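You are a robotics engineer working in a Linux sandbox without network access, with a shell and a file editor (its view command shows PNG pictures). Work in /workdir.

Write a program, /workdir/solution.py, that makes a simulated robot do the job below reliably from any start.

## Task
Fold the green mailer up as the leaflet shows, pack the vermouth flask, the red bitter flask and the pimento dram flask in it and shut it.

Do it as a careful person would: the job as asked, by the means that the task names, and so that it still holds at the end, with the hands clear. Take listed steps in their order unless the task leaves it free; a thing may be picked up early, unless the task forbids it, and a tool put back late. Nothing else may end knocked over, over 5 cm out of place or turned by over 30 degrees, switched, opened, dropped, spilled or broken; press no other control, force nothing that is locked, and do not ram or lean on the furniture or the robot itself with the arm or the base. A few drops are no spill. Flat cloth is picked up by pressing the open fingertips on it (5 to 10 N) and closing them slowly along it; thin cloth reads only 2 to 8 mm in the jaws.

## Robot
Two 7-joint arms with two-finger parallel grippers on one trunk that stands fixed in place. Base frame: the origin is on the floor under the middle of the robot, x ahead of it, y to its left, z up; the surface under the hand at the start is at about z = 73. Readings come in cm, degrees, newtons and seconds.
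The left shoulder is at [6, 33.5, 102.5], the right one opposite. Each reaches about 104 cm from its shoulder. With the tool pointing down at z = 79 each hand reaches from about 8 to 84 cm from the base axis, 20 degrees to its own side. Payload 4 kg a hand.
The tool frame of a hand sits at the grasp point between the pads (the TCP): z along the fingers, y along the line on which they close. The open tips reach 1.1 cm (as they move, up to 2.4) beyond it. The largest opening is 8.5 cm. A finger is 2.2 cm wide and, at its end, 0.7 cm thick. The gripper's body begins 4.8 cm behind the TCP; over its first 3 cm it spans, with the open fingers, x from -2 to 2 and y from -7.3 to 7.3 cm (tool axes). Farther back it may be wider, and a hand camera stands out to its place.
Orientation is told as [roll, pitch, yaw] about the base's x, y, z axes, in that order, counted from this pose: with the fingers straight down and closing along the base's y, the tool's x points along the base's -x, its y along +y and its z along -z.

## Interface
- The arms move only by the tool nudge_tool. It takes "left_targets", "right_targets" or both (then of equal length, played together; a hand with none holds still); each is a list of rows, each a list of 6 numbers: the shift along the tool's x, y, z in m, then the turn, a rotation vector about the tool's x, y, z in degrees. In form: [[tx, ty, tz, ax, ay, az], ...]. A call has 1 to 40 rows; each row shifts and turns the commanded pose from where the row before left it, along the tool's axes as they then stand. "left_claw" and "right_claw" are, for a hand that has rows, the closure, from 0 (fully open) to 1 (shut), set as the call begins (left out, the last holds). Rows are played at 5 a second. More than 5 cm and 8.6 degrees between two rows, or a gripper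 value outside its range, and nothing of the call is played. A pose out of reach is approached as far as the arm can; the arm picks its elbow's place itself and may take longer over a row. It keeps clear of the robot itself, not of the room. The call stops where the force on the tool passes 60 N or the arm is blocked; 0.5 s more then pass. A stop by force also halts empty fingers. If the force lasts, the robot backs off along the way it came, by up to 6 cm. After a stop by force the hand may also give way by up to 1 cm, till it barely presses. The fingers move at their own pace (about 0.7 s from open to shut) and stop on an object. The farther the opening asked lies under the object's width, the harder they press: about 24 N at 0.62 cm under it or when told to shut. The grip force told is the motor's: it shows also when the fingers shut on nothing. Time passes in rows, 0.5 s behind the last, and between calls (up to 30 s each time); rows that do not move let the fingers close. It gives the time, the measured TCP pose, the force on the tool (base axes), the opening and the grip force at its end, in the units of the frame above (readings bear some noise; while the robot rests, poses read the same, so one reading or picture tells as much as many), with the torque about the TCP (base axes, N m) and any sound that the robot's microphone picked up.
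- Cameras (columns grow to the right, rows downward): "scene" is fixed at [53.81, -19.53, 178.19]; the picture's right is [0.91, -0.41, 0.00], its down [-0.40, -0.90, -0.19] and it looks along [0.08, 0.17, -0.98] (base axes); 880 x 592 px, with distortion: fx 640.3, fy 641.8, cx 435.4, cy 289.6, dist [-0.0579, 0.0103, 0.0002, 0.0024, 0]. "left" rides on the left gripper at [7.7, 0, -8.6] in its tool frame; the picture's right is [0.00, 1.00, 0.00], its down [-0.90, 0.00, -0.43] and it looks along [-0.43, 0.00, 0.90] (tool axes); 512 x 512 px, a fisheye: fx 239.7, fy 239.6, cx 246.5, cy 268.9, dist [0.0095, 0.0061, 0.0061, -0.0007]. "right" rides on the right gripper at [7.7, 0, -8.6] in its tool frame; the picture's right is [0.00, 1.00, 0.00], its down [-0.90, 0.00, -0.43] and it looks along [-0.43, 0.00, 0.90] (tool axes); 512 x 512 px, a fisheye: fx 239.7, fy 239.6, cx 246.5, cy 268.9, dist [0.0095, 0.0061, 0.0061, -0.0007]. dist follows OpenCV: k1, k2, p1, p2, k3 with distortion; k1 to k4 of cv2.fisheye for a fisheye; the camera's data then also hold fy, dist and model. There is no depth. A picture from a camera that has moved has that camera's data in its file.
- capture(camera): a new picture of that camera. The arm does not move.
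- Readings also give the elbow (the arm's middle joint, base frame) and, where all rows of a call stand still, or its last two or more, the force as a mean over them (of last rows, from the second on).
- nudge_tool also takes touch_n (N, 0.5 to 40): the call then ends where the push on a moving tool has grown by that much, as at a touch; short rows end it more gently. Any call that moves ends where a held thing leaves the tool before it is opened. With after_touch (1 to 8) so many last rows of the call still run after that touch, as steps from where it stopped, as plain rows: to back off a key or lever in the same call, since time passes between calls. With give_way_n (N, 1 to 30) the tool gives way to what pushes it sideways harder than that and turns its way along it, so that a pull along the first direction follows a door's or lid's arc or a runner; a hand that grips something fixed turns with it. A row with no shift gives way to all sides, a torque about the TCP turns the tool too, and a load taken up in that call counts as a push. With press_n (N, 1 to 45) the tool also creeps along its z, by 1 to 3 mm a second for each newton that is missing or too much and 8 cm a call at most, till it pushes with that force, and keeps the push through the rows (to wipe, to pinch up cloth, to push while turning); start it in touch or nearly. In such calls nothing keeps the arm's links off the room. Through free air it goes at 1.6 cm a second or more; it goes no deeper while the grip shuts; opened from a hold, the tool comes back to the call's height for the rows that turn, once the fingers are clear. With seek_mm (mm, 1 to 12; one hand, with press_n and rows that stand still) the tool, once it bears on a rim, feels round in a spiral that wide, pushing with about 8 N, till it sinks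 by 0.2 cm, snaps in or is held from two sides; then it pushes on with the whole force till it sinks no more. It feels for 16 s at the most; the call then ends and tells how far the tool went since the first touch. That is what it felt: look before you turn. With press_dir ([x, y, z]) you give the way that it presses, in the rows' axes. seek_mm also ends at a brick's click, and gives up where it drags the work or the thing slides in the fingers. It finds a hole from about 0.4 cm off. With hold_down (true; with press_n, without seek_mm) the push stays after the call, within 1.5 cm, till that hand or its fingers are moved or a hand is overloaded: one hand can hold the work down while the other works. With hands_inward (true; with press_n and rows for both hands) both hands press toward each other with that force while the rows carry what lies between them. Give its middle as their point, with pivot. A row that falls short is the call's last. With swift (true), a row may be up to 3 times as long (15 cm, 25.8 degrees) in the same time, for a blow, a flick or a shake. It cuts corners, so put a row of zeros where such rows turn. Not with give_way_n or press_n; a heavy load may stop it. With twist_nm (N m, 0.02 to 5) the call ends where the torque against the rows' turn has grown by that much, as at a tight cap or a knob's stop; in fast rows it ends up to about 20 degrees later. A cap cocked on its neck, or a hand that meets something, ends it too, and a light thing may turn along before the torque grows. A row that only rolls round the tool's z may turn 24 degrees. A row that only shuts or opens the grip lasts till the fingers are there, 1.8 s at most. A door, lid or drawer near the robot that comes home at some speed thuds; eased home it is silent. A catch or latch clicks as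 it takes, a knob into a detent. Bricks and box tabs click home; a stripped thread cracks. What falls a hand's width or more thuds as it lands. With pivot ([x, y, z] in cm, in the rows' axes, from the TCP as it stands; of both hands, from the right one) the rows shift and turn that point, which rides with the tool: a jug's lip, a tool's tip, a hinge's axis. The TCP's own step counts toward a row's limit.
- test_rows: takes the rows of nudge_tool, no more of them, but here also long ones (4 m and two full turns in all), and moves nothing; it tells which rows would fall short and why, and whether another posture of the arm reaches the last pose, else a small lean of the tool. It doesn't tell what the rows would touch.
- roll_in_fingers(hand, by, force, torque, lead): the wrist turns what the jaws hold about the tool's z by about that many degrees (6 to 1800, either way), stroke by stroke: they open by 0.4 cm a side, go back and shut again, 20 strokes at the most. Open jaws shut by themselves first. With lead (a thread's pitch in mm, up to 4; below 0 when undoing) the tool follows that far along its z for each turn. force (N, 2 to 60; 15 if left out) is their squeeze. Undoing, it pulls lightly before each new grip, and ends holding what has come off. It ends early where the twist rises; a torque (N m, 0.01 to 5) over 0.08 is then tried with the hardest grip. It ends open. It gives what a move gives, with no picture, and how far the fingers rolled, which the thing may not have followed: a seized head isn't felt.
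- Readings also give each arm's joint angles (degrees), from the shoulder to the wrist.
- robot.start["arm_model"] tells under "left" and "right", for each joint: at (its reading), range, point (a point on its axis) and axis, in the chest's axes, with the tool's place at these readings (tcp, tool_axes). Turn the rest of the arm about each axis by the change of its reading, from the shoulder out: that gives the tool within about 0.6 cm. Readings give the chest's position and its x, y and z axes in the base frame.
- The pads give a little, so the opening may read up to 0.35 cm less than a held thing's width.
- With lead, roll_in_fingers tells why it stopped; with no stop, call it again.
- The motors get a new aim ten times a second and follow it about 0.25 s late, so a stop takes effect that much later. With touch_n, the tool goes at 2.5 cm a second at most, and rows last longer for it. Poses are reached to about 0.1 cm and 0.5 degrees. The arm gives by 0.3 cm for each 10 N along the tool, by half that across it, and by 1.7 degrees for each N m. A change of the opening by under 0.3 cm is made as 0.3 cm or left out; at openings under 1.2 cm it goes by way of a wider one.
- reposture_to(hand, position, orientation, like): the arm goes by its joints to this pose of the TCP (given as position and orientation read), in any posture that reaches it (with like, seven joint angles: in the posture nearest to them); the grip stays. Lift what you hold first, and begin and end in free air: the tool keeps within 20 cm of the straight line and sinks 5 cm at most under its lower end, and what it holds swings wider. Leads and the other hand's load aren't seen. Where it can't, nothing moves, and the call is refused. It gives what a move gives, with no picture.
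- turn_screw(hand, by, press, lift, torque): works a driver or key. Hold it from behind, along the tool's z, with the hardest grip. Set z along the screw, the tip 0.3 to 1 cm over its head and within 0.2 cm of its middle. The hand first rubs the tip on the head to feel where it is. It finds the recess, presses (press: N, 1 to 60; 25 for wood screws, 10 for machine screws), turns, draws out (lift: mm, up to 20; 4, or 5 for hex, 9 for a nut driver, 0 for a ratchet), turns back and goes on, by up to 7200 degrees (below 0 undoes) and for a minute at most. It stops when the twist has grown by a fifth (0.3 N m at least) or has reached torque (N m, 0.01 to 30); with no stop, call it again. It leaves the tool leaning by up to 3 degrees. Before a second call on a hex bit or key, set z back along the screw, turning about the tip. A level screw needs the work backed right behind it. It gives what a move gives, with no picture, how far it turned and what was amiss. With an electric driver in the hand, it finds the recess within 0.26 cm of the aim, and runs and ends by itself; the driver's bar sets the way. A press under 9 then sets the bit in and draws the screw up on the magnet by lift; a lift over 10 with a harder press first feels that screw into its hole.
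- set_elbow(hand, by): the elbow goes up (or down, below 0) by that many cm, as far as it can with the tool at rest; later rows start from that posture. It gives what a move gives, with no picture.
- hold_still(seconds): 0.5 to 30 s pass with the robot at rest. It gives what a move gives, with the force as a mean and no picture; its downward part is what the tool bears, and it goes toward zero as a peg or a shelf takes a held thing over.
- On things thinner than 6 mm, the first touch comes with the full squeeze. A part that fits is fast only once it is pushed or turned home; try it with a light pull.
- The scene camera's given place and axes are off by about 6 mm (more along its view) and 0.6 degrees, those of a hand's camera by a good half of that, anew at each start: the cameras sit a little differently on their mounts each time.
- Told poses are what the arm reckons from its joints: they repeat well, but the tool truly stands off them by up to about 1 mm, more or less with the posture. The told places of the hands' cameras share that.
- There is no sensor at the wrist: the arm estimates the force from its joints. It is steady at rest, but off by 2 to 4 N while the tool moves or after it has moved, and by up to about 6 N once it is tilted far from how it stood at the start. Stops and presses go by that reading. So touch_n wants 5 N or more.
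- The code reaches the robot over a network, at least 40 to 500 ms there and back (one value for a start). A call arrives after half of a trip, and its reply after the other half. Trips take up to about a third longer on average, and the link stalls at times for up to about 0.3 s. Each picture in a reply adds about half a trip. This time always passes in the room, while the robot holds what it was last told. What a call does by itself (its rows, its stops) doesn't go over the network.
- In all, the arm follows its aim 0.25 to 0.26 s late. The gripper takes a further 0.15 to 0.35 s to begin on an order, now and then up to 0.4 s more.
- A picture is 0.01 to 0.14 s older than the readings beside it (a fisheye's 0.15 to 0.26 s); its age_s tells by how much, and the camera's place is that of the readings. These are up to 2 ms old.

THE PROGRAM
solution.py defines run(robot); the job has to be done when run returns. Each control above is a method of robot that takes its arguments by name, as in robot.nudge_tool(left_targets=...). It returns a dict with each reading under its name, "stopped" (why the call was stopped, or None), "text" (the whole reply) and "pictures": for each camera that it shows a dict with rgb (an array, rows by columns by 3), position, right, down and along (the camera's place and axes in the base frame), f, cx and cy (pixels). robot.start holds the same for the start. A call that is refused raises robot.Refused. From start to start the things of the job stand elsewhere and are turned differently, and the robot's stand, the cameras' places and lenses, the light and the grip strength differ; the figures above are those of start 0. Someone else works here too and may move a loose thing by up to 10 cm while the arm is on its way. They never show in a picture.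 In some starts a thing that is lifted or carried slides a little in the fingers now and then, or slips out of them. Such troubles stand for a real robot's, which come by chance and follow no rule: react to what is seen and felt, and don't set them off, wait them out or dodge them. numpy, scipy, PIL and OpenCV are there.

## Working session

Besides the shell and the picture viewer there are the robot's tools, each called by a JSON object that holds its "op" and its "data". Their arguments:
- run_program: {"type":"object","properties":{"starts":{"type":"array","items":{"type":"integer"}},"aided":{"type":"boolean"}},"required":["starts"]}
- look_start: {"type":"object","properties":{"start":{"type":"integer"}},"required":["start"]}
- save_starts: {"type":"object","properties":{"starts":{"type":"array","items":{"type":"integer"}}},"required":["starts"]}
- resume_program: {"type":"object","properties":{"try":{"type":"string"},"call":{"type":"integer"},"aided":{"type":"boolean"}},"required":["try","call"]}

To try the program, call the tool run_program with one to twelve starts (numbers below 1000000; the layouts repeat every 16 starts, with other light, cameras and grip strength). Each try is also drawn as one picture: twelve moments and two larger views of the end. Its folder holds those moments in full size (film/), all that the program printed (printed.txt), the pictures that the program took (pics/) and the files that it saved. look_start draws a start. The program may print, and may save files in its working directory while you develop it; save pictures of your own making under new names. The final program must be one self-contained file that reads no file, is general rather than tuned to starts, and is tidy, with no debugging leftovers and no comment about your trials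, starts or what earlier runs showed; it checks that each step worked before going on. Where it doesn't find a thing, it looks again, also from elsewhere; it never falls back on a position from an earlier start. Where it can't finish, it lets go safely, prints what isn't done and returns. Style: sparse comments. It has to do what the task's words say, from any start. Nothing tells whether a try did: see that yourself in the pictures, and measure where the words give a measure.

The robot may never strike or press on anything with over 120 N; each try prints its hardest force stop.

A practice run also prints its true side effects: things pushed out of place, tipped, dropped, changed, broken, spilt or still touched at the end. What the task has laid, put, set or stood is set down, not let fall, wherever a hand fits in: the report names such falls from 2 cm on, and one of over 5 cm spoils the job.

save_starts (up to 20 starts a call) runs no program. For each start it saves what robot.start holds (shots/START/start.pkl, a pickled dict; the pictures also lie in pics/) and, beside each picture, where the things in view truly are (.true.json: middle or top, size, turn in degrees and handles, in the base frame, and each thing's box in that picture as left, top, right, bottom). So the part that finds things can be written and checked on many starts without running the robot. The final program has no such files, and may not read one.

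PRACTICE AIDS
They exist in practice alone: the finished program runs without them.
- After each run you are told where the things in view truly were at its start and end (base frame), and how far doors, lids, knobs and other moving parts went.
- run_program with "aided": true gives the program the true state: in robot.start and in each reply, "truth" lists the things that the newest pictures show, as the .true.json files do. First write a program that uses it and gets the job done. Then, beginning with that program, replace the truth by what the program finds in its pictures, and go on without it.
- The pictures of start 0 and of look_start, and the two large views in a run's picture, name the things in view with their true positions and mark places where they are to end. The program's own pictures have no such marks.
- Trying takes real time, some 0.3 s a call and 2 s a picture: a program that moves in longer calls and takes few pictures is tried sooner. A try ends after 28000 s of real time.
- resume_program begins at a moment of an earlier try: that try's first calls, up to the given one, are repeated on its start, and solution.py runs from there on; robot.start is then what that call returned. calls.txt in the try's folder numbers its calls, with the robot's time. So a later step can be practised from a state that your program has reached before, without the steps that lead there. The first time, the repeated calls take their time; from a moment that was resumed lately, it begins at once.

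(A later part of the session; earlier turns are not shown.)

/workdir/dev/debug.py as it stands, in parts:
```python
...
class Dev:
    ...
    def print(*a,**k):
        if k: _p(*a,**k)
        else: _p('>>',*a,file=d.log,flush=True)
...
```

```bash
cd /workdir; sed -n 990,1590p solution.py
```

```text
    # ------------------------------------------------------------ flasks

    def route(self, goal, middle=60):
        """A path for the upright right hand that keeps its camera off the raised lid."""
        path = self.arms.spin_to(RIGHT, goal, middle)
        if self.box["back"] > 40:
            for point, _ in path[:-1]:
                point[0] = max(point[0], CLEAR_OF_LID)
        return path

    def grip_pose(self, middle, heading, height=0.0):
        """The right hand on a flask whose cap points away from the hand's camera."""
        point = middle + GRIP_AT * rot(Z, heading)[:, 0]
        point[2] = TABLE + GRIP_HEIGHT + height
        return self.arms.local(tip(point, rot(Z, heading - 90) @ CAM_FRONT, 4))

    def seek(self, kind):
        """Looks for a flask with all cameras, from several places."""
        for place in (None, (34, 4, 28), (22, 14, 28), (34, -6, 28), (10, -6, 30)):
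            if place:
                self.arms.travel(RIGHT, self.arms.spin_to(RIGHT, self.at_site(tip(place, CAM_FRONT))), JAWS)
            found = find_flasks(self.views(), [kind])
            if found:
                self.flasks.update(found)
                return
            self.stand_up(RIGHT, 28)
        raise Failed(f"the {kind} flask is not found")

    def spot_flasks(self, kinds, near):
        plane = grid(near + FLASK_TOP * Z, np.eye(3), (16, 16), 0.4)
        self.flasks.update(find_flasks([self.view("right")], kinds, plane))

    def room_for(self, kind):
        """Distance of each cell of the table from the other flasks and from standing walls."""
        free = np.ones(ROOM.shape[:2], np.uint8)
        rings = [flask_axis(*found[1:]) for other, found in self.flasks.items() if other != kind]
        if self.box["back"] > 40:
            rings.append(placed(self.box, PANELS["base"][3]))
        for ring in rings:
            cv2.polylines(free, [cells(ring)], True, 0)
        return clearance(free)

    def slide_free(self, kind):
        """Slides a flask under the fingertips, away from what lies too near for a grip."""
        arms, (_, middle, heading) = self.arms, self.flasks[kind]
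        arms.travel(RIGHT, [self.grip_pose(middle, heading, 7)] * 2)
        self.spot_flasks(FLASKS, middle)
        room = np.minimum(self.room_for(kind), 9) + 3 * np.minimum(clearance(self.table), 5)

        def merit(way):
            column, row = cells(np.vstack([flask_axis(middle + t * way, heading) for t in (0.3, 1)])).T
            return room[row, column].sum()

        way = max((4 * rot(Z, angle)[:, 0] for angle in range(0, 360, 30)), key=merit)
        arms.move(RIGHT, [self.grip_pose(middle, heading, z) for z in (7, 7, 7, 4, 2)], 0)
        arms.press(RIGHT, arms.pose(RIGHT), 8)
        arms.move(RIGHT, [shifted(arms.pose(RIGHT), arms.turn.T @ way)], step=0.6, press_n=8)
        arms.let_up(RIGHT)

    def take(self, kind):
        arms = self.arms
        self.stand_up(RIGHT, 12)
        for _ in range(5):
            if kind not in self.flasks:
                self.seek(kind)
            _, middle, heading = self.flasks.pop(kind)
            above = self.grip_pose(middle, heading, 7)
            arms.travel(RIGHT, self.route(shifted(above, 3 * Z), 0) + [above] * 2, 6.6)
            self.spot_flasks([kind], middle)
            if kind in self.flasks:
                distance, angle = gap(above, self.grip_pose(*self.flasks[kind][1:], 7))
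                if distance < 1.5 and angle < 15:
                    break
        else:
            raise Failed(f"the {kind} flask is not where it was seen")
        grip = self.grip_pose(*self.flasks[kind][1:])
        arms.move(RIGHT, [shifted(grip, 2.2 * Z)])
        if arms.play({RIGHT: [grip]}, {}, step=1, touch_n=12):
            self.slide_free(kind)
            raise Failed("there was no room for the fingers")
        arms.move(RIGHT, [grip] * 4, 0)
        self.check_held()

    def holds_flask(self):
        return 3.4 < self.arms.width(RIGHT) < 4.4 and self.arms.reading(RIGHT, "grasp_force") > 8

    def check_held(self):
        if not self.holds_flask():
            raise Failed("the flask is not in the jaws")

    def haul(self, path):
        stopped = self.arms.play({RIGHT: path}, {}, resumes=0)
        self.check_held()
        if stopped:
            raise Failed(f"the right hand was {stopped}")
        self.arms.settle(RIGHT)

    def lift_flask(self):
        point, turn = self.arms.pose(RIGHT)
        near_walls = self.box["back"] > 40 and abs(point[0]) < 16 and abs(point[1]) < 12
        height = GRIP_HEIGHT + tip_depth(4) + (OVER_WALLS + CARD if near_walls else LOW)
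        self.haul([(np.array([*point[:2], height]), turn)])
        return height - GRIP_HEIGHT - tip_depth(4)

    def set_down(self, pose, width):
        """Lowers the flask from 2 cm above till it bears, and lets go."""
        arms = self.arms
        for force in (6, 14):
            arms.play({RIGHT: [shifted(pose, -0.7 * Z)]}, {}, step=0.4, resumes=0, touch_n=force)
            self.check_held()
            left = arms.pose(RIGHT)[0][2] - pose[0][2]
            if left < 0.5:
                break
        if left > 1.5:
            raise Failed("something lies under the flask")
        pose = arms.pose(RIGHT)
        arms.move(RIGHT, [pose] * 2, width)
        arms.travel(RIGHT, [shifted(pose, 10 * Z)])

    def park(self, kind):
        middle = self.arms.measured(RIGHT)[0]
        room = np.minimum.reduce([self.keep_out() - 4, self.room_for(kind) - 8, clearance(self.table) - 4.5])
        room = cv2.erode(room, np.ones((1, 11), np.uint8))
        reach = np.linalg.norm(ROOM[..., :2] - SHOULDER[RIGHT][:2], axis=2)
        room = np.minimum.reduce([room, reach - 29, 65 - reach, 10 - ROOM[..., 1]])
        cost = np.linalg.norm(ROOM - middle, axis=2) - 30 * np.minimum(room, 0) - 3 * np.minimum(room, 1.5)
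        spot = ROOM[np.unravel_index(cost.argmin(), cost.shape)]
        goal = self.grip_pose(spot, 0)
        self.haul(self.route(shifted(goal, self.lift_flask() * Z)) + [shifted(goal, 2 * Z)])
        self.set_down(goal, 6)
        self.flasks[kind] = (1, spot, 0)

    def carry(self, kind, put):
        """Takes a flask and puts it somewhere, and tells whether that has worked."""
        try:
            self.take(kind)
            put(kind)
            return True
        except Failed as trouble:
            print(f"{kind} flask: {trouble}")
        self.flasks.pop(kind, None)
        if self.holds_flask():
            self.park(kind)
        self.withdraw()
        self.look_round()
        return False

    def slid_in_hand(self, kind):
        """How far the held flask sits from its due place, toward its cap."""
        point, turn = self.arms.measured(RIGHT)
        ahead = -turn[:, 0]
        middle = point - GRIP_AT * ahead - (tip_depth(4) + GRIP_HEIGHT) * Z
        heading = math.degrees(math.atan2(ahead[1], ahead[0]))
        score, seen, _ = focus_flask(self.view("right"), kind, (0, middle, heading), 2)
        return (seen - middle) @ ahead if score > 0.7 else 0.0

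    def stow(self, kind, x):
        goal = tip((x, PACK_Y + GRIP_AT, GRIP_HEIGHT + CARD), CAM_FRONT, 4)
        beside = shifted(goal, (CLEAR_OF_LID - x) * X - 2 * Y)
        self.haul(self.route(shifted(beside, (self.lift_flask() - CARD) * Z)))
        self.look()
        goal = shifted(goal, -np.clip(self.slid_in_hand(kind), -0.3, 1.5) * Y)
        offsets = [(18 - x, -2, LOW), (14 - x, -1, OVER_WALLS), *[(0, 0, OVER_WALLS)] * 2, (0, 0, 2)]
        self.haul([shifted(goal, offset) for offset in offsets])
        self.set_down(goal, 4.4)
        del self.flasks[kind]

    def spread(self, x):
        """Pushes two flasks apart to make room for the third."""
        between = tip((x, PACK_Y + BODY, CARD + 0.5), CAM_FRONT)
        self.arms.travel(RIGHT, [shifted(between, 7 * Z), shifted(between, 2.6 * Z)], 0)
        self.arms.move(RIGHT, [between], step=1, touch_n=12)
        self.arms.move(RIGHT, [between] * 4, 4.35)
        self.arms.travel(RIGHT, [shifted(between, 10 * Z)])

    def gather(self, xs):
        """Fingertips pressed on two flasks draw them together, out from under the lid's wings."""
        arms, outermost = self.arms, max(xs, key=abs)
        other = max((x for x in xs if abs(x - outermost) < 12.2), key=lambda x: abs(x - outermost))
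        wide = min(abs(other - outermost), JAWS)
        point = np.array([(other + outermost) / 2, PACK_Y + BODY, CARD + FLASK_TOP])
        arms.travel(RIGHT, [tip(point + z * Z, CAM_FRONT, wide) for z in (7, 3)], wide)
        arms.move(RIGHT, [tip(point + 0.3 * Z, CAM_FRONT, wide)], step=1, touch_n=12)
        for width in np.linspace(wide, max(wide - 3.2, 0), 6):
            arms.move(RIGHT, [arms.pose(RIGHT)] * 3, width, press_n=8)
        arms.travel(RIGHT, [shifted(arms.pose(RIGHT), z * Z) for z in (1, 8)])

    def packed(self):
        """Where across the box the flasks lie that are on its floor and leave room for the rest."""
        arms = self.arms
        if arms.pose(RIGHT)[0][0] > 15:
            arms.travel(RIGHT, [tip((18, -3, 14), CAM_FRONT)])
        arms.travel(RIGHT, [tip((0, -1, 11), CAM_FRONT)] * 2, JAWS)
        plane = grid(arms.origin + (FLASK_TOP + CARD) * Z, np.eye(3), (13, 13), 0.4)
        inside = {}
        for kind, (_, middle, heading) in find_flasks([self.view("right")], FLASKS, plane).items():
            x, y, _ = arms.local((middle, np.eye(3)))[0]
            if abs(x) < 7.5 and abs(y) < 4:
                inside[kind] = x, abs(wrap(heading - self.box["yaw"] - 90))
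        return {kind: x for kind, (x, skew) in inside.items() if skew < 15 or len(inside) == len(FLASKS)}

    def pack(self):
        """Lays one flask to each side and the third between them."""
        self.keep_in_place()
        for _ in range(14):
            inside = self.packed()
            xs = sorted(inside.values())
            if len(inside) == len(FLASKS):
                break
            if len(xs) == 2 and xs[1] - xs[0] < 10.4:
                self.spread(np.clip(np.mean(xs), -3, 3))
                continue
            x = np.mean(xs) if len(xs) == 2 else -3.8 * np.sign(xs[0]) if xs else -3.8
            self.arms.travel(RIGHT, [tip((CLEAR_OF_LID, -2, 11), CAM_FRONT)])
            self.carry(next(kind for kind in FLASKS if kind not in inside), lambda kind: self.stow(kind, x))
        else:
            raise Failed("the flasks are not all in the box")
        for _ in range(3):
            if len(xs) < len(FLASKS) or np.abs(xs).max() < 5.2:
                break
            self.gather(xs)
            xs = list(self.packed().values())
        self.flasks.clear()
        self.rest(RIGHT, tip((16, -3, 13), CAM_FRONT))
        self.look_round()

    # ------------------------------------------------------------ folding

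    def reach_edge(self, s, edge, above=6):
        self.arms.travel(s, edge.beside((above, -0.5), (2, -0.5)), edge.width)
        self.arms.move(s, edge.beside((0.4, -0.5), (edge.low, -0.3), (edge.low, 0)))

    def lift_edge(self, s, edge, top, bites):
        """Lifts a flap so far, rubbing harder if its edge slips off the fingertip."""
        arms = self.arms
        for bite in bites:
            self.reach_edge(s, edge, 6 if bite == bites[0] else 2)
            idle = arms.force(s)
            arms.move(s, edge.rubbing(bite))
            if (arms.force(s) - idle) @ edge.out > 1.5 or bite == bites[-1]:
                break
            arms.move(s, [shifted(arms.pose(s), 1.5 * edge.out + Z)])
        arms.move(s, edge.lifting(top, bite, 0.5))
        path = edge.lowering(top)
        arms.travel(s, path + [shifted(path[-1], 3 * edge.out)])

    def to_front(self):
        self.arms.travel(RIGHT, [tip((20, -8, 19), CAM_IN[RIGHT]), tip((12, -14, 12), CAM_BACK)])

    def from_front(self):
        self.rest(RIGHT, shifted(self.arms.pose(RIGHT), 12 * Z), tip((18, -9, 19), CAM_IN[RIGHT]))

    def break_back_crease(self):
        """Lifting the base against the held back wall leaves the lid standing off the table."""
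        self.hold(LEFT, 4, 8.6, lean(LEFT, 35, CAM_IN[LEFT]))
        if self.box["back"] < 3:
            self.check_still()
        self.to_front()
        edge = Edge(CAM_BACK, (5, 5.9, 0), -Y, 17.3, 1.6, low=-0.15)
        self.lift_edge(RIGHT, edge, 52, (0.85, 1.05, 0.7, 0.9))
        self.arms.let_up(LEFT)
        self.from_front()
        self.rest(LEFT, shifted(self.arms.pose(LEFT), 14 * Z))

    def break_front_crease(self, force):
        arms, edge = self.arms, Edge(CAM_BACK, (-4.7, -5.9, 0), -Y, 5.5, 0.55)
        self.reach_edge(RIGHT, edge)
        arms.move(RIGHT, edge.rubbing(0) + edge.lifting(50, 0, 0),
                  press_n=force, press_dir=[*map(float, edge.turn.T @ Y)])
        arms.travel(RIGHT, [arms.pose(RIGHT), shifted(arms.pose(RIGHT), -3 * Y)])
        self.look({"front": 14})

    def fold_back_wall(self):
        turn = lean(RIGHT, 55, CAM_IN[RIGHT])

        def behind(angle, radius=18.0, x=6.0):
            cos, sin = cos_sin(angle)
            off = np.interp(angle, (0, 60, 90, 180), (2.7, 2, 1.25, 1.2))
            return tip((x, 5.9 + radius * cos + off * sin, 0.15 + radius * sin - off * cos), turn)

        if self.box["back"] < 10:
            self.break_back_crease()
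        self.hold(LEFT, -8.3, -4.3, lean(LEFT, 58, CAM_IN[LEFT]), above=14)
        self.check_still({"back": 17})
        if self.box["back"] < 10:
            raise Failed("the lid has not come off the table")
        start = max(self.box["back"] - 4, 11)
        entry = behind(start, 19, 11)
        self.arms.travel(RIGHT, [shifted(entry, 10 * Z + 10 * X), shifted(entry, 2 * X + 0.5 * Z), entry], 0)
        self.arms.move(RIGHT, [behind(a, np.interp(a, (13, 40), (19, 18)), np.interp(a, (13, 40), (7, 6)))
                               for a in np.arange(start, 143, 8)] + [behind(143)])
        self.arms.wait(8)
        self.arms.move(RIGHT, [behind(a) for a in np.linspace(140, 55, 12)])
        self.rest(RIGHT, shifted(self.arms.pose(RIGHT), 16 * X + 2 * Y + 3 * Z))
        self.unpin(LEFT, np.array([-8, 0, 4]))

    def fold_front_wall(self):
        turn = rot(X, 8) @ lean(RIGHT, 10, CAM_BACK)

        def pushing(angle):
            cos, sin = cos_sin(angle)
            radius = 5.4 if angle <= 90 else 3.8
            z = np.interp(angle, (15, 56, 90, 91, 130), (-1, -1.2, -1.6, 0, 0.15))
            corner = np.array([-3, -5.9 - radius * cos - 0.15 * sin, z + 0.15 + radius * sin - 0.15 * cos])
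            return tip(corner - 1.1 * turn[:, 0], turn)

        holder = lean(LEFT, 55, CAM_FRONT)
        self.arms.travel(LEFT, [tip((-20, 0, 12), holder), tip((-13, 2.5, 7), holder)], 0)
        self.hold(LEFT, -8, 2.5, holder, above=3)
        self.check_still()
        self.to_front()
        if self.box["front"] < 10:
            self.break_front_crease((12, 14, 10)[self.repeat])
        if self.box["front"] > 8:
            self.arms.travel(RIGHT, [shifted(pushing(15), -1.5 * Y)], 0)
            self.arms.move(RIGHT, [pushing(a) for a in (*np.linspace(15, 90, 8), 100, 112, 124, 135, 138)])
            self.arms.wait(8)
            self.arms.move(RIGHT, [pushing(a) for a in np.linspace(135, 55, 8)])
        self.from_front()
        self.unpin(LEFT, np.array([-12, -2, 8]))

    def sweep(self, s, turn, crease, toward, radius, angles):
        """Shut fingers behind a flap with an upright crease, folding it toward +Y or -Y."""
        path = []
        for angle in angles:
            cos, sin = cos_sin(angle)
            reach = np.interp(angle, (80, 95), (radius, radius - 0.35))
            path.append(tip(crease + reach * np.array([s * cos, toward * sin, 0])
                            + 0.15 * np.array([s * sin, -toward * cos, 0])
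                            - toward * 1.1 * np.clip(4 * cos, -1, 1) * Y, turn))
        return path

    def fold_ears(self, s):
        turn = lean(s, 55, CAM_FRONT)
        self.pin_base(-s)
        self.arms.travel(s, [tip((22 * s, -6, 10), turn)], 0)
        for wall, toward in (("front", 1), ("back", -1)):
            out = 5.9 + 2.2 / math.tan(math.radians(np.clip(self.box[wall], 64, 78) - 1))
            crease = np.array([9.9 * s, -toward * out, 2.2])
            entry = self.sweep(s, turn, crease, toward, 4, [-25])[0]
            self.arms.travel(s, [shifted(entry, 4 * s * X + Z), entry])
            self.arms.move(s, self.sweep(s, turn, crease, toward, 4, np.linspace(-15, 160, 14)))
            self.arms.wait(6)
            self.arms.move(s, self.sweep(s, turn, crease, toward, 4, np.linspace(150, 70, 5))
                           + [tip((17.5 * s, 0, 3), turn)])
        self.rest(s)
        self.unpin_base(-s)

    def raise_side(self, s, start, top):
        def under(angle):
            cos, sin = cos_sin(angle)
            return tip((s * (10.35 + 10.3 * cos), 0, 10.3 * sin - 0.4),
                       lean(s, np.interp(angle, (18, 45), (43, 55)), CAM_FRONT))

        entry = under(start)
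        self.arms.travel(s, [shifted(entry, 5 * s * X + 3 * Z), shifted(entry, 3 * s * X - Z)], 0)
        self.arms.move(s, [shifted(entry, -Z)] + [under(a) for a in np.linspace(start, top, 9)])
        return under

    def lift_side(self, s):
        """Gives the side flap a set, so that a finger can get behind it."""
        self.pin_base(-s)
        if self.box[SIDE[s] + " outer"] < 15:
            self.arms.travel(s, [tip((23 * s, 0, 14), CAM_IN[s])], 5.6)
            self.lift_edge(s, Edge(CAM_IN[s], 9.8 * s * X, s * X, 11.9, 1.2, 5.6), 65, (0.55, 0.8, 1.05))
        under = self.raise_side(s, 18, 92)
        self.arms.wait(2)
        self.rest(s, under(60), under(35), shifted(under(35), 4 * s * X))
        self.unpin_base(-s)

    def pin_ears(self, s):
        """Drawing the ears of one end together holds the front and back walls just short of upright."""
        def astride(width, x, z):
            return tip((x * s, 0.15, z), CAM_IN[s], width)

        self.arms.travel(s, [shifted(astride(JAWS, 13, 13), -2 * Y)], JAWS)
        for stages in (((6.8, 9.4, 5.2), (5.2, 9.1, 4.9)), ((6.8, 9.4, 5.2),)):
            self.arms.move(s, [astride(self.arms.width(s), 9.6, 7.5)])
            self.arms.move(s, [astride(JAWS, 9.6, 7.5)] * 3 + [astride(JAWS, 9.6, 5.5)], JAWS)
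            for width, x, z in stages:
                self.arms.move(s, [astride(width, x, z)] * 2, width)
        self.arms.press(s, self.arms.pose(s), 14, hold_down=True)
        if self.look({"front": 87, "back": 87}) > 1.2 or min(self.box["front"], self.box["back"]) < 80:
            raise Failed("the walls are not held upright")

    def roll_side(self, s):
        """Rolls the side wall over the ears."""
        arms = self.arms
        start = max(self.box[SIDE[s] + " outer"] - 12, 18)
        stages = [(15, 48, 4.8), (30, 41, 4.8), (45, 35, 4.8), (70, 33, 4.2), (90, 27, 4.2)]
        if self.box[SIDE[s] + " inner"] < 20:
            self.raise_side(s, start, 80)
            behind = jaws_rolling(s, 0, 55, 4.6)
            arms.move(s, [shifted(behind, 2.2 * s * X)] * 3 + [behind], 5.2)
        else:
            # A wall that has sprung back is bent already: the outer finger stands it up again.
            path = [jaws_at_wall(s, 58, 5.2, 4.4 * sin, 9.95 + 4.4 * cos)
                    for cos, sin in map(cos_sin, np.linspace(min(start, 45), 90, 6))]
            arms.travel(s, [shifted(path[0], 10 * s * X + 3 * Z)], 5.2)
            arms.move(s, path)
            stages = stages[3:]
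        arms.move(s, [jaws_rolling(s, *stage) for stage in stages])
        arms.move(s, [jaws_rolling(s, 92, 27, 2.3, 3.1)], 3.1)
        arms.move(s, [jaws_rolling(s, 115, 18, 2.5, 3.1), jaws_at_wall(s, 5, 3.1, 4)])

    def rolling_guesses(self, s):
        names = [f"{SIDE[s]} {name}" for name in ("outer", "top", "inner")]
        return {**dict.fromkeys(names, 90), "back": 88}, dict(zip(names, (52, 52, 64)))

    def snap_tabs(self, s):
        """Pinches the inner wall to the outer and drives its tabs down into the base."""
        arms, clicks = self.arms, self.arms.clicks
        arms.move(s, [jaws_at_wall(s, 0, 3.1, z) for z in (2.6, 0.9, 0.9)] + [jaws_at_wall(s, 0, 2, 1.1)])
        for _ in range(3):
            arms.move(s, [jaws_at_wall(s, 0, w, z)
                          for w, z in ((1.6, 1.3), (1.2, 1.5), *[(0.95, 1.8)] * 3)], 0)
            for z in (0.6, 0, -0.5):
                if arms.clicks > clicks or arms.play({s: [jaws_at_wall(s, 0, 0.95, z)] * 2}, {}):
                    break
            arms.move(s, [jaws_at_wall(s, 0, 1.4, 1.2)] * 3, 1.7)
            if arms.clicks > clicks:
                break
        # A wall that has not caught would wedge itself between half-open jaws.
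        arms.move(s, [tip((10 * s, 0, 1.6), CAM_FRONT, JAWS)] * 4, JAWS)
        arms.travel(s, [shifted(arms.pose(s), 9 * Z)])
        self.look(*self.rolling_guesses(s))
        if s not in self.rolled():
            return
        arms.travel(s, [tip((9.45 * s, 0, z), CAM_FRONT) for z in (9.5, 9, 8, 7.5, 6.4)], 0)
        arms.press(s, tip((9.45 * s, 0, 6), CAM_FRONT), 35)
        arms.wait(3)
        arms.let_up(s)
        if arms.clicks > clicks:
            self.snapped.add(s)

    def finish_side(self, s):
        (self.pin_base if -s in self.snapped else self.pin_ears)(-s)
        if s in self.rolled():
            self.arms.travel(s, [jaws_at_wall(s, 0, 3.1, z) for z in (14, 7)], 3.1)
        else:
            self.roll_side(s)
        self.snap_tabs(s)
        self.rest(s, shifted(self.arms.pose(s), 4 * Z))
        self.unpin(-s, np.array([-6 * s, -2, 12]))

    # ------------------------------------------------------------ shutting

    def pin_wall(self, s, x=8.7, y=-2.5):
        turn = lean(s, 42, CAM_FRONT)
        on_top = tip((x * s, y, 6.4), turn)
        self.arms.travel(s, [tip((16 * s, -5, 13), turn)] + [shifted(on_top, z * Z) for z in (2.1, 0.4)], 0)
        self.arms.press(s, on_top, 22, hold_down=True)
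        if self.arms.pose(s)[0][2] < on_top[0][2] - 1.5:
            raise Failed("the finger has missed the wall")
        self.check_still()

    def unpin_wall(self, s):
        self.unpin(s, np.array([10 * s, -2, 6]))

    def fold_wing(self, s):
        turn, crease = lean(s, 70, CAM_FRONT), np.array([8.95 * s, 5.9, 10.3])
        self.pin_wall(-s)
        entry = self.sweep(s, turn, crease, -1, 3.6, [-35])[0]
        self.arms.travel(s, [tip((19 * s, 0, 12), turn), shifted(entry, 5 * s * X + Z), entry], 0)
        path = self.sweep(s, turn, crease, -1, 3.6, np.linspace(-15, 157 + 4 * self.repeat + s, 14))
        self.arms.move(s, [shifted(pose, y * Y) for pose, y in zip(path, np.linspace(-0.3, 0.7, 14))])
        self.arms.wait(6)
        self.rest(s, *self.sweep(s, turn, crease, -1, 3.6, np.linspace(150, 70, 5)),
                  tip((17.5 * s, 0, 11), turn))
        self.unpin_wall(-s)

    def lid_top(self):
        """The middle of the crease between lid and tuck."""
        hinge = np.array([0, 5.9, 0.15]) + rot(X, self.box["back"]) @ (5.5 * Y)
        return hinge + rot(X, self.box["back"] + self.box["lid"]) @ (11.45 * Y)

    def fold_tuck(self):
        """Turns the tuck over in a pinch from the side. It keeps spring enough to hold the lid shut."""
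        arms, side_on = self.arms, lean(RIGHT, 72, CAM_IN[RIGHT])
        self.pin_wall(LEFT)
        crease = self.lid_top()
        start = self.box["back"] + self.box["lid"] + self.box["tuck"] - 90

        def pinching(angle, x=5.4):
            return tip(crease + rot(X, angle) @ (x, 0, 2.9), rot(X, angle) @ side_on, 0.3)

        arms.travel(RIGHT, [tip((20, 0, 19), lean(RIGHT, 65, rot(Z, -45) @ CAM_FRONT)),
                            pinching(start, 16), pinching(start)], 5.1)
        arms.move(RIGHT, [pinching(start)] * 4, 0)
        arms.move(RIGHT, [pinching(a) for a in np.linspace(start, 118, 17)])
        arms.wait(5)
        arms.move(RIGHT, [pinching(a) for a in np.linspace(112, 72, 7)])
        arms.move(RIGHT, [pinching(72)] * 3, 2.1)
        self.rest(RIGHT, pinching(72, 18), tip((21, -2, 20), lean(RIGHT, 55, rot(Z, -45) @ CAM_FRONT)))
        self.unpin_wall(LEFT)

    def enter_tuck(self):
        """Squeezes the tuck toward the lid and swings both down till it is behind the front wall."""
        arms = self.arms
        self.pin_wall(LEFT, 9.05, -5.1)
        start = self.box["back"] + self.box["lid"] - 90
        ajar = max(start + 2, 48)
        entry = jaws_on_lid(start - 7, 0, JAWS)
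        arms.travel(RIGHT, [tip((18, 0, 25), CAM_IN[RIGHT]), shifted(entry, 9 * Z), entry], JAWS)
        arms.move(RIGHT, [jaws_on_lid(a, min(ajar - 62, 0) * (a / ajar) ** 3, JAWS)
                          for a in np.linspace(start, ajar, 9)])
        for tilt, width in ((62, 7.4), (62, 6.3), (60, 5.2), (54, 4.6), (48, 4), (42, 3.3)):
            arms.move(RIGHT, [jaws_on_lid(ajar, ajar - tilt, width)] * 2, width)
        arms.move(RIGHT, [jaws_on_lid(a, a - 42, 3.3) for a in np.linspace(ajar, 73, 9)])
        self.unpin_wall(LEFT)
        self.look({"lid": 72, "tuck": 108}, {"lid": 72, "tuck": 65})
        if self.box["tuck"] < 88:
            raise Failed("the tuck has not gone in")
        for tilt, width in ((25, 3.9), (18, 4.4)):
            arms.move(RIGHT, [jaws_on_lid(74, tilt, width)] * 2, width)
        arms.move(RIGHT, [jaws_on_lid(a, tilt, 4.4) for a, tilt in ((76, 6), (79, 0), (83, -5), (87, -5))])

    def shut_lid(self):
        arms = self.arms
        if self.box["lid"] < 70:
            self.enter_tuck()
        elif lid_angle(self.seen, self.box):
            arms.travel(RIGHT, [tip((16, -3, 19), CAM_IN[RIGHT])]
                        + [shifted(jaws_on_lid(87, -5, 4.4), z * Z) for z in (9, 4.5, 3, 1.5, 0)], 4.4)
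        else:
            raise Failed("the lid is not made out")
        arms.play({RIGHT: [jaws_on_lid(99 + 4 * self.repeat, -5, 4.4)]}, {},
                  step=0.3, touch_n=15 + 8 * self.repeat)
        arms.wait(2)
        self.rest(RIGHT, *(shifted(arms.pose(RIGHT), z * Z) for z in (0.5, 1, 3, 6, 16)))

    def is_shut(self):
        return self.box["lid"] > 70 and (lid_angle(self.seen, self.box) or 0) >= 89

    # ------------------------------------------------------------ the whole

    def prepare(self):
        self.survey()
        for s in SIDE:
            self.arms.reposture(s)
            self.rest_upright(s)
        if self.site_cost(self.box) < self.site_cost(self.site) + 3:
            self.site = {key: self.box[key] for key in self.site}
        self.look_round()
        self.keep_in_place(3)
        self.calibrate()

    def steps(self):
        """What is to be done, by name and in order."""
        def fold(name, act, least, *guesses):
            return lambda: self.attempt(act, guesses, lambda: self.box[name] > least)

        def wing(s):
            return fold(SIDE[s] + " wing", lambda: self.fold_wing(s), 84, {SIDE[s] + " wing": 95})

        def ears(s):
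            names = [f"{SIDE[s]} {wall} ear" for wall in ("front", "back")]
            self.attempt(lambda: self.fold_ears(s), [{names[0]: 90, names[1]: 90, "front": 70, "back": 70}],
                         lambda: min(self.box[name] for name in names) > 50)

        def side(s):
            outer, top, inner = (f"{SIDE[s]} {name}" for name in ("outer", "top", "inner"))
            self.attempt(lambda: self.lift_side(s), [{outer: 45}], lambda: self.box[outer] > 25)
            self.attempt(lambda: self.finish_side(s), self.rolling_guesses(s),
                         lambda: s in self.rolled() and s in self.snapped)
            self.box.update({outer: 89.5, top: 90, inner: 90, "front": 90, "back": 89},
                            **{f"{SIDE[s]} {wall} ear": 90 for wall in ("front", "back")})

        return {
            "lay the blank ready": self.prepare,
            "fold the back wall up": fold("back", self.fold_back_wall, 62, {"back": 77}),
            "fold the front wall up": fold("front", self.fold_front_wall, 62, {"front": 77}, {"front": 14}),
            "fold the left ears in": lambda: ears(LEFT),
            "fold the right ears in": lambda: ears(RIGHT),
            "roll the right wall in": lambda: side(RIGHT),
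            "roll the left wall in": lambda: side(LEFT),
            "pack the flasks": self.pack,
            "fold the left wing in": wing(LEFT),
            "fold the tuck": fold("tuck", self.fold_tuck, 45, {"tuck": 68}),
            "fold the right wing in": wing(RIGHT),
            "shut the lid": lambda: self.attempt(
                self.shut_lid, [{"lid": 90, "tuck": 90}, {"lid": 50, "tuck": 70}], self.is_shut),
        }


def run(robot):
    job = Job(robot)
    steps = job.steps()
    try:
        for name in list(steps):
            steps[name]()
            del steps[name]
    except Exception as trouble:
        print(f"Stopped, as {trouble}. Not done: {', '.join(steps)}.")
        try:
            job.give_up()
        except (Failed, robot.Refused) as refusal:
            print(f"The hands are not clear: {refusal}")
```

```bash
cd /workdir; head -c 1500 runs/064_start130/calls.txt; echo; wc -l runs/064_start13[012]/calls.txt; grep -n -i "held thing\|thud" runs/064_start1*/calls.txt | cut -c1-260 | head -60
```

```text
1 5.0 s nudge_tool
2 6.0 s reposture_to
3 8.0 s nudge_tool
4 10.6 s nudge_tool
5 12.3 s nudge_tool
6 14.1 s reposture_to
7 16.9 s nudge_tool
8 19.1 s nudge_tool
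9 19.4 s capture
10 20.0 s capture
11 20.5 s capture
12 24.1 s nudge_tool
13 24.5 s capture
14 25.0 s capture
15 25.5 s capture
16 27.2 s nudge_tool
17 29.0 s nudge_tool
18 33.4 s nudge_tool
19 35.5 s nudge_tool
20 38.3 s nudge_tool
21 38.6 s capture
22 39.1 s capture
23 39.6 s capture
24 43.1 s nudge_tool
25 43.4 s capture
26 43.9 s capture
27 44.4 s capture
28 46.2 s nudge_tool
29 48.0 s nudge_tool
30 50.3 s nudge_tool
31 52.4 s nudge_tool
32 54.7 s nudge_tool
33 55.0 s capture
34 55.5 s capture
35 56.0 s capture
36 59.0 s nudge_tool
37 59.3 s capture
38 59.8 s capture
39 60.3 s capture
40 62.1 s nudge_tool
41 64.0 s nudge_tool
42 65.6 s nudge_tool
43 67.6 s nudge_tool
44 69.8 s nudge_tool
45 70.2 s capture
46 70.7 s capture
47 71.2 s capture
48 71.9 s capture
49 75.8 s nudge_tool
50 76.1 s capture
51 76.6 s capture
52 80.2 s nudge_tool
53 80.5 s capture
54 81.0 s capture
55 87.5 s nudge_tool
56 87.8 s capture
57 88.3 s capture
58 93.2 s nudge_tool
59 95.1 s nudge_tool
60 95.4 s capture
61 95.9 s capture
62 96.4 s capture
63 102.7 s nudge_tool
64 104.5 s nudge_tool
65 106.7 s nudge_tool
66 109.2 s nudge_tool
67 113.2 s nudge_tool
68 114.8 s nudge_tool
69 115.9 s nudge_tool
70 122.8 s nudge_tool
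71 127.3 s nudge_tool
72 131.7 s nudge_tool
73 133.5 s nudge_tool
74 133.8 s capture
75 134.3 s capture
76 134.8 s capture

  449 runs/064_start130/calls.txt
  500 runs/064_start131/calls.txt
  495 runs/064_start132/calls.txt
 1444 total
```

```bash
cd /workdir; cat dev/replay.py | head -60; cat dev/mont.py; ls runs/064_start131/pics | tail -30; cmp solution.py runs/064_start131/solution.py && echo same
```

```text
# replay.py RUNGLOB [n]: re-runs Job.look on the recorded pictures with the current code
from v import *
import re,os
exec(open('/workdir/dev/p3_arms.py').read()+open('/workdir/dev/p4_job.py').read())
src=open('/workdir/dev/debug.py').read();exec(src[src.index('SHORT='):src.index('class Dev')])
def records(d):
    f=open(d+'/looks.pkl','rb');L=[]
    try:
        while True: L.append(pickle.load(f))
    except EOFError: pass
    files=sorted(p for p in glob.glob(d+'/pics/*.png') if not os.path.basename(p).startswith('000'))
    files.sort(key=lambda p:int(os.path.basename(p).split('_')[0]));i=len(files)-sum(len(l['pics']) for l in L);T={}
    for l in L:
        l['files']=files[i:i+len(l['pics'])];i+=len(l['pics']);T={**T,**l['truth']};l['all']=T
    return L
def load(p,mounts):
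    pic=json.load(open(p[:-3]+'json'));pic['rgb']=cv2.imread(p)[:,:,::-1]
    return View(p.split('_')[-1][:-4],pic,mounts)
def redo(prev,l,box=None):
    j=Job.__new__(Job);j.arms=type('A',(),{})();j.mounts=dict(l['mounts']);j.box=dict(box or prev['box']);j.snapped=set()
    for k in l['box']:
        if k.endswith(('top','inner')) or (l['box']['right outer']>80 and k.endswith('ear')): j.box[k]=l['box'][k]
    V=[load(p,j.mounts) for p in l['files'][-3:]];j.views=lambda:V
    try: j.look(*l['guesses'])
    except Failed: pass
    return j,V
if __name__=='__main__':
    for d in sorted(glob.glob('/workdir/runs/'+sys.argv[1]+'*')):
        L=records(d);out=[]
        for prev,l in zip(L,L[1:]):
            if l['tag']!='look' or not l['guesses']: continue
            j,V=redo(prev,l);names={n for g in l['guesses'] for n in g if not n.endswith(('top','inner'))}
            o=['%s %.0f>%.0f/%.0f'%(SHORT[n],l['box'][n],j.box[n],l['all']['green mailer '+TRUE[n]]['now']) for n in sorted(names) if 'green mailer '+TRUE[n] in l['truth'] and max(abs(x[n]-l['all']['green mailer '+TRUE[n]]['now']) for x in(l['box'],j.box))>5]
            if o: out.append('n%d '%l['n']+' '.join(o))
        print(d[-8:],'; '.join(out),flush=True)
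import sys,glob,cv2,numpy as np,os
# usage: mont.py run(or -1) cols scale [crop x0,y0,x1,y1] names...
a=sys.argv[1:]
runs=sorted(glob.glob('/workdir/runs/*'))
d=runs[int(a[0])] if a[0].startswith('-') else glob.glob('/workdir/runs/'+a[0]+'*')[0]
cols=int(a[1]);sc=float(a[2]);a=a[3:]
crop=None
if ',' in a[0]: crop=[int(x) for x in a[0].split(',')];a=a[1:]
fs=[]
for n in a: fs+=sorted(glob.glob(d+'/pics/'+n+'.png')) or sorted(glob.glob(d+'/'+n))
ims=[]
for f in fs:
    im=cv2.imread(f)
    if crop: im=im[crop[1]:crop[3],crop[0]:crop[2]]
    im=cv2.resize(im,None,fx=sc,fy=sc,interpolation=cv2.INTER_CUBIC if sc>1 else cv2.INTER_AREA)
    im=(255*(im/255.)**0.75).astype(np.uint8)
    cv2.putText(im,os.path.basename(f)[:-4],(3,14),0,0.5,(0,255,255),1);ims.append(im)
H=max(i.shape[0] for i in ims);W=max(i.shape[1] for i in ims)
rows=-(-len(ims)//cols);out=np.zeros((rows*H,cols*W,3),np.uint8)
for k,im in enumerate(ims): out[k//cols*H:k//cols*H+im.shape[0],k%cols*W:k%cols*W+im.shape[1]]=im
cv2.imwrite('/workdir/pics/a.jpg',out,[1,90]);print(d,out.shape)
490_scene.json
490_scene.png
491_left.json
491_left.png
492_right.json
492_right.png
503_scene.json
503_scene.png
504_left.json
504_left.png
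505_right.json
505_right.png
508_scene.json
508_scene.png
509_left.json
509_left.png
510_right.json
510_right.png
522_scene.json
522_scene.png
523_left.json
523_left.png
524_right.json
524_right.png
531_scene.json
531_scene.png
532_left.json
532_left.png
533_right.json
533_right.png
same
```

```bash
cd /workdir; cat > dev/seq.py <<'E'
import sys,glob,os
for d in sys.argv[1:]:
    calls=[l.split() for l in open(d+'/calls.txt')]
    pics=sorted((p for p in glob.glob(d+'/pics/*.png') if not os.path.basename(p).startswith('000')),key=lambda p:int(os.path.basename(p).split('_')[0]))
    i=0;out=[];n=0
    for c in calls:
        if c[3]=='capture':
            name=os.path.basename(pics[i])[:-4];i+=1
            if n: out.append('+%d'%n);n=0
            out.append(name.replace('_scene','S').replace('_left','L').replace('_right','R')+('@%.0f'%float(c[1]) if name.endswith('right') else ''))
        else: n+=1
    print(d,len(pics),i);print(' '.join(o for o in out if not o.endswith('L')));print()
E
python dev/seq.py runs/064_start13[012]
```

```text
runs/064_start130 147 147
+8 012S 014R@20 +1 016S 018R@26 +5 025S 027R@40 +1 029S 031R@44 +5 038S 040R@56 +1 042S 044R@60 +5 051S 053R@71 054S +1 057R@77 +1 061R@81 +1 065R@88 +2 069S 071R@96 +11 088S 090R@135 +7 101S 103R@168 +3 107S 109R@176 +5 116S 118R@194 +7 128S 130R@222 +3 134S 136R@233 +12 151S 153R@274 +3 157S 159R@285 +12 174S 176R@327 +3 180S 182R@337 +12 196S 198R@371 +9 208S 210R@389 +24 236S 238R@430 +8 247S 249R@450 +3 253S 255R@460 +12 269S 271R@495 +3 275S 277R@505 +14 292S 294R@530 +7 302S 304R@549 +2 307R@556 +2 310R@565 +5 316S 318R@578 319R@579 +5 325R@592 +2 328R@598 +5 335S 337R@609 338R@610 +5 344R@621 +5 350R@632 +2 353R@638 +8 363S 365R@654 +2 368R@659 +1 370S 372R@663 +1 374R@668 +5 380S 382R@677 383R@678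 +5 389R@690 +10 400R@708 +1 402S 404R@713 +2 407S 409R@719 +6 416S 418R@740 +2 421S 423R@747 +9 433S 435R@778 +2 438S 440R@784 +6 447S 449R@806 +2 452S 454R@812 +12 467S 469R@838 +6 476S 478R@854

runs/064_start131 163 163
+8 012S 014R@20 +2 018R@27 +9 031S 033R@44 +1 035S 037R@46 +1 040R@53 +9 052S 054R@69 +1 056S 058R@72 +1 061R@78 +12 077S 079R@100 +5 086S 088R@110 +1 090S 092R@114 +5 099S 101R@123 +1 103S 105R@126 +5 112S 114R@135 115S +1 118R@139 +1 122R@143 +1 125R@149 +2 129S 131R@156 +11 146S 148R@191 +7 158S 160R@223 +3 164S 166R@229 +5 173S 175R@245 +7 184S 186R@271 +3 190S 192R@279 +12 207S 209R@317 +3 213S 215R@326 +12 230S 232R@365 +3 236S 238R@373 +12 252S 254R@406 +9 264S 266R@422 +14 281S 283R@443 +8 292S 294R@460 +3 298S 300R@469 +12 314S 316R@502 +3 320S 322R@511 +14 337S 339R@534 +7 347S 349R@550 +2 352R@555 +2 355R@560 +5 361S 363R@569 364R@570 +5 370R@579 +2 373R@588 +5 379S 381R@599 382R@599 +5 388R@609 +5 394R@618 +2 397R@623 +5 404S 406R@632 407R@632 +5 413R@643 +10 424R@661 +1 426S 428R@665 +2 431S 433R@669 +6 440S 442R@689 +2 445S 447R@694 +9 457S 459R@722 +2 462S 464R@726 +6 471S 473R@746 +2 476S 478R@750 +11 490S 492R@772 +10 503S 505R@792 +2 508S 510R@797 +11 522S 524R@822 +6 531S 533R@839

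runs/064_start132 158 158
+8 013S 015R@36 +2 018R@40 +9 031R@55 +12 047S 049R@77 +5 056S 058R@89 +1 060S 062R@93 +5 069S 071R@105 +1 073S 075R@108 +5 082S 084R@118 +1 086S 088R@121 +5 095S 097R@130 098S +1 101R@133 +1 104R@137 +1 108R@143 +2 112S 114R@149 +11 129S 131R@184 +7 141S 143R@214 +3 147S 149R@220 +5 156S 158R@235 +7 167S 169R@261 +3 173S 175R@268 +12 190S 192R@305 +3 196S 198R@314 +12 213S 215R@351 +3 219S 221R@359 +12 235S 237R@388 +9 247S 249R@403 +24 275S 277R@434 +8 286S 288R@450 +3 292S 294R@458 +12 308S 310R@491 +3 314S 316R@499 +19 336S 338R@525 +7 346S 348R@541 +2 351R@545 +2 354R@554 +9 365S 367R@571 +2 370R@575 +1 372S 374R@578 +2 377S 379R@582 +1 381R@590 +5 387S 389R@603 390R@603 +5 396R@613 +2 399R@619 +5 405S 407R@626 408R@626 +5 414R@636 +5 420R@646 +2 423R@651 +5 429S 431R@658 432R@658 +5 438R@668 +10 449R@683 +1 451S 453R@686 +2 456S 458R@690 +6 465S 467R@709 +2 470S 472R@713 +9 482S 484R@739 +2 487S 489R@743 +6 496S 498R@762 +2 501S 503R@766 +11 515S 517R@785 +6 524S 526R@798
```

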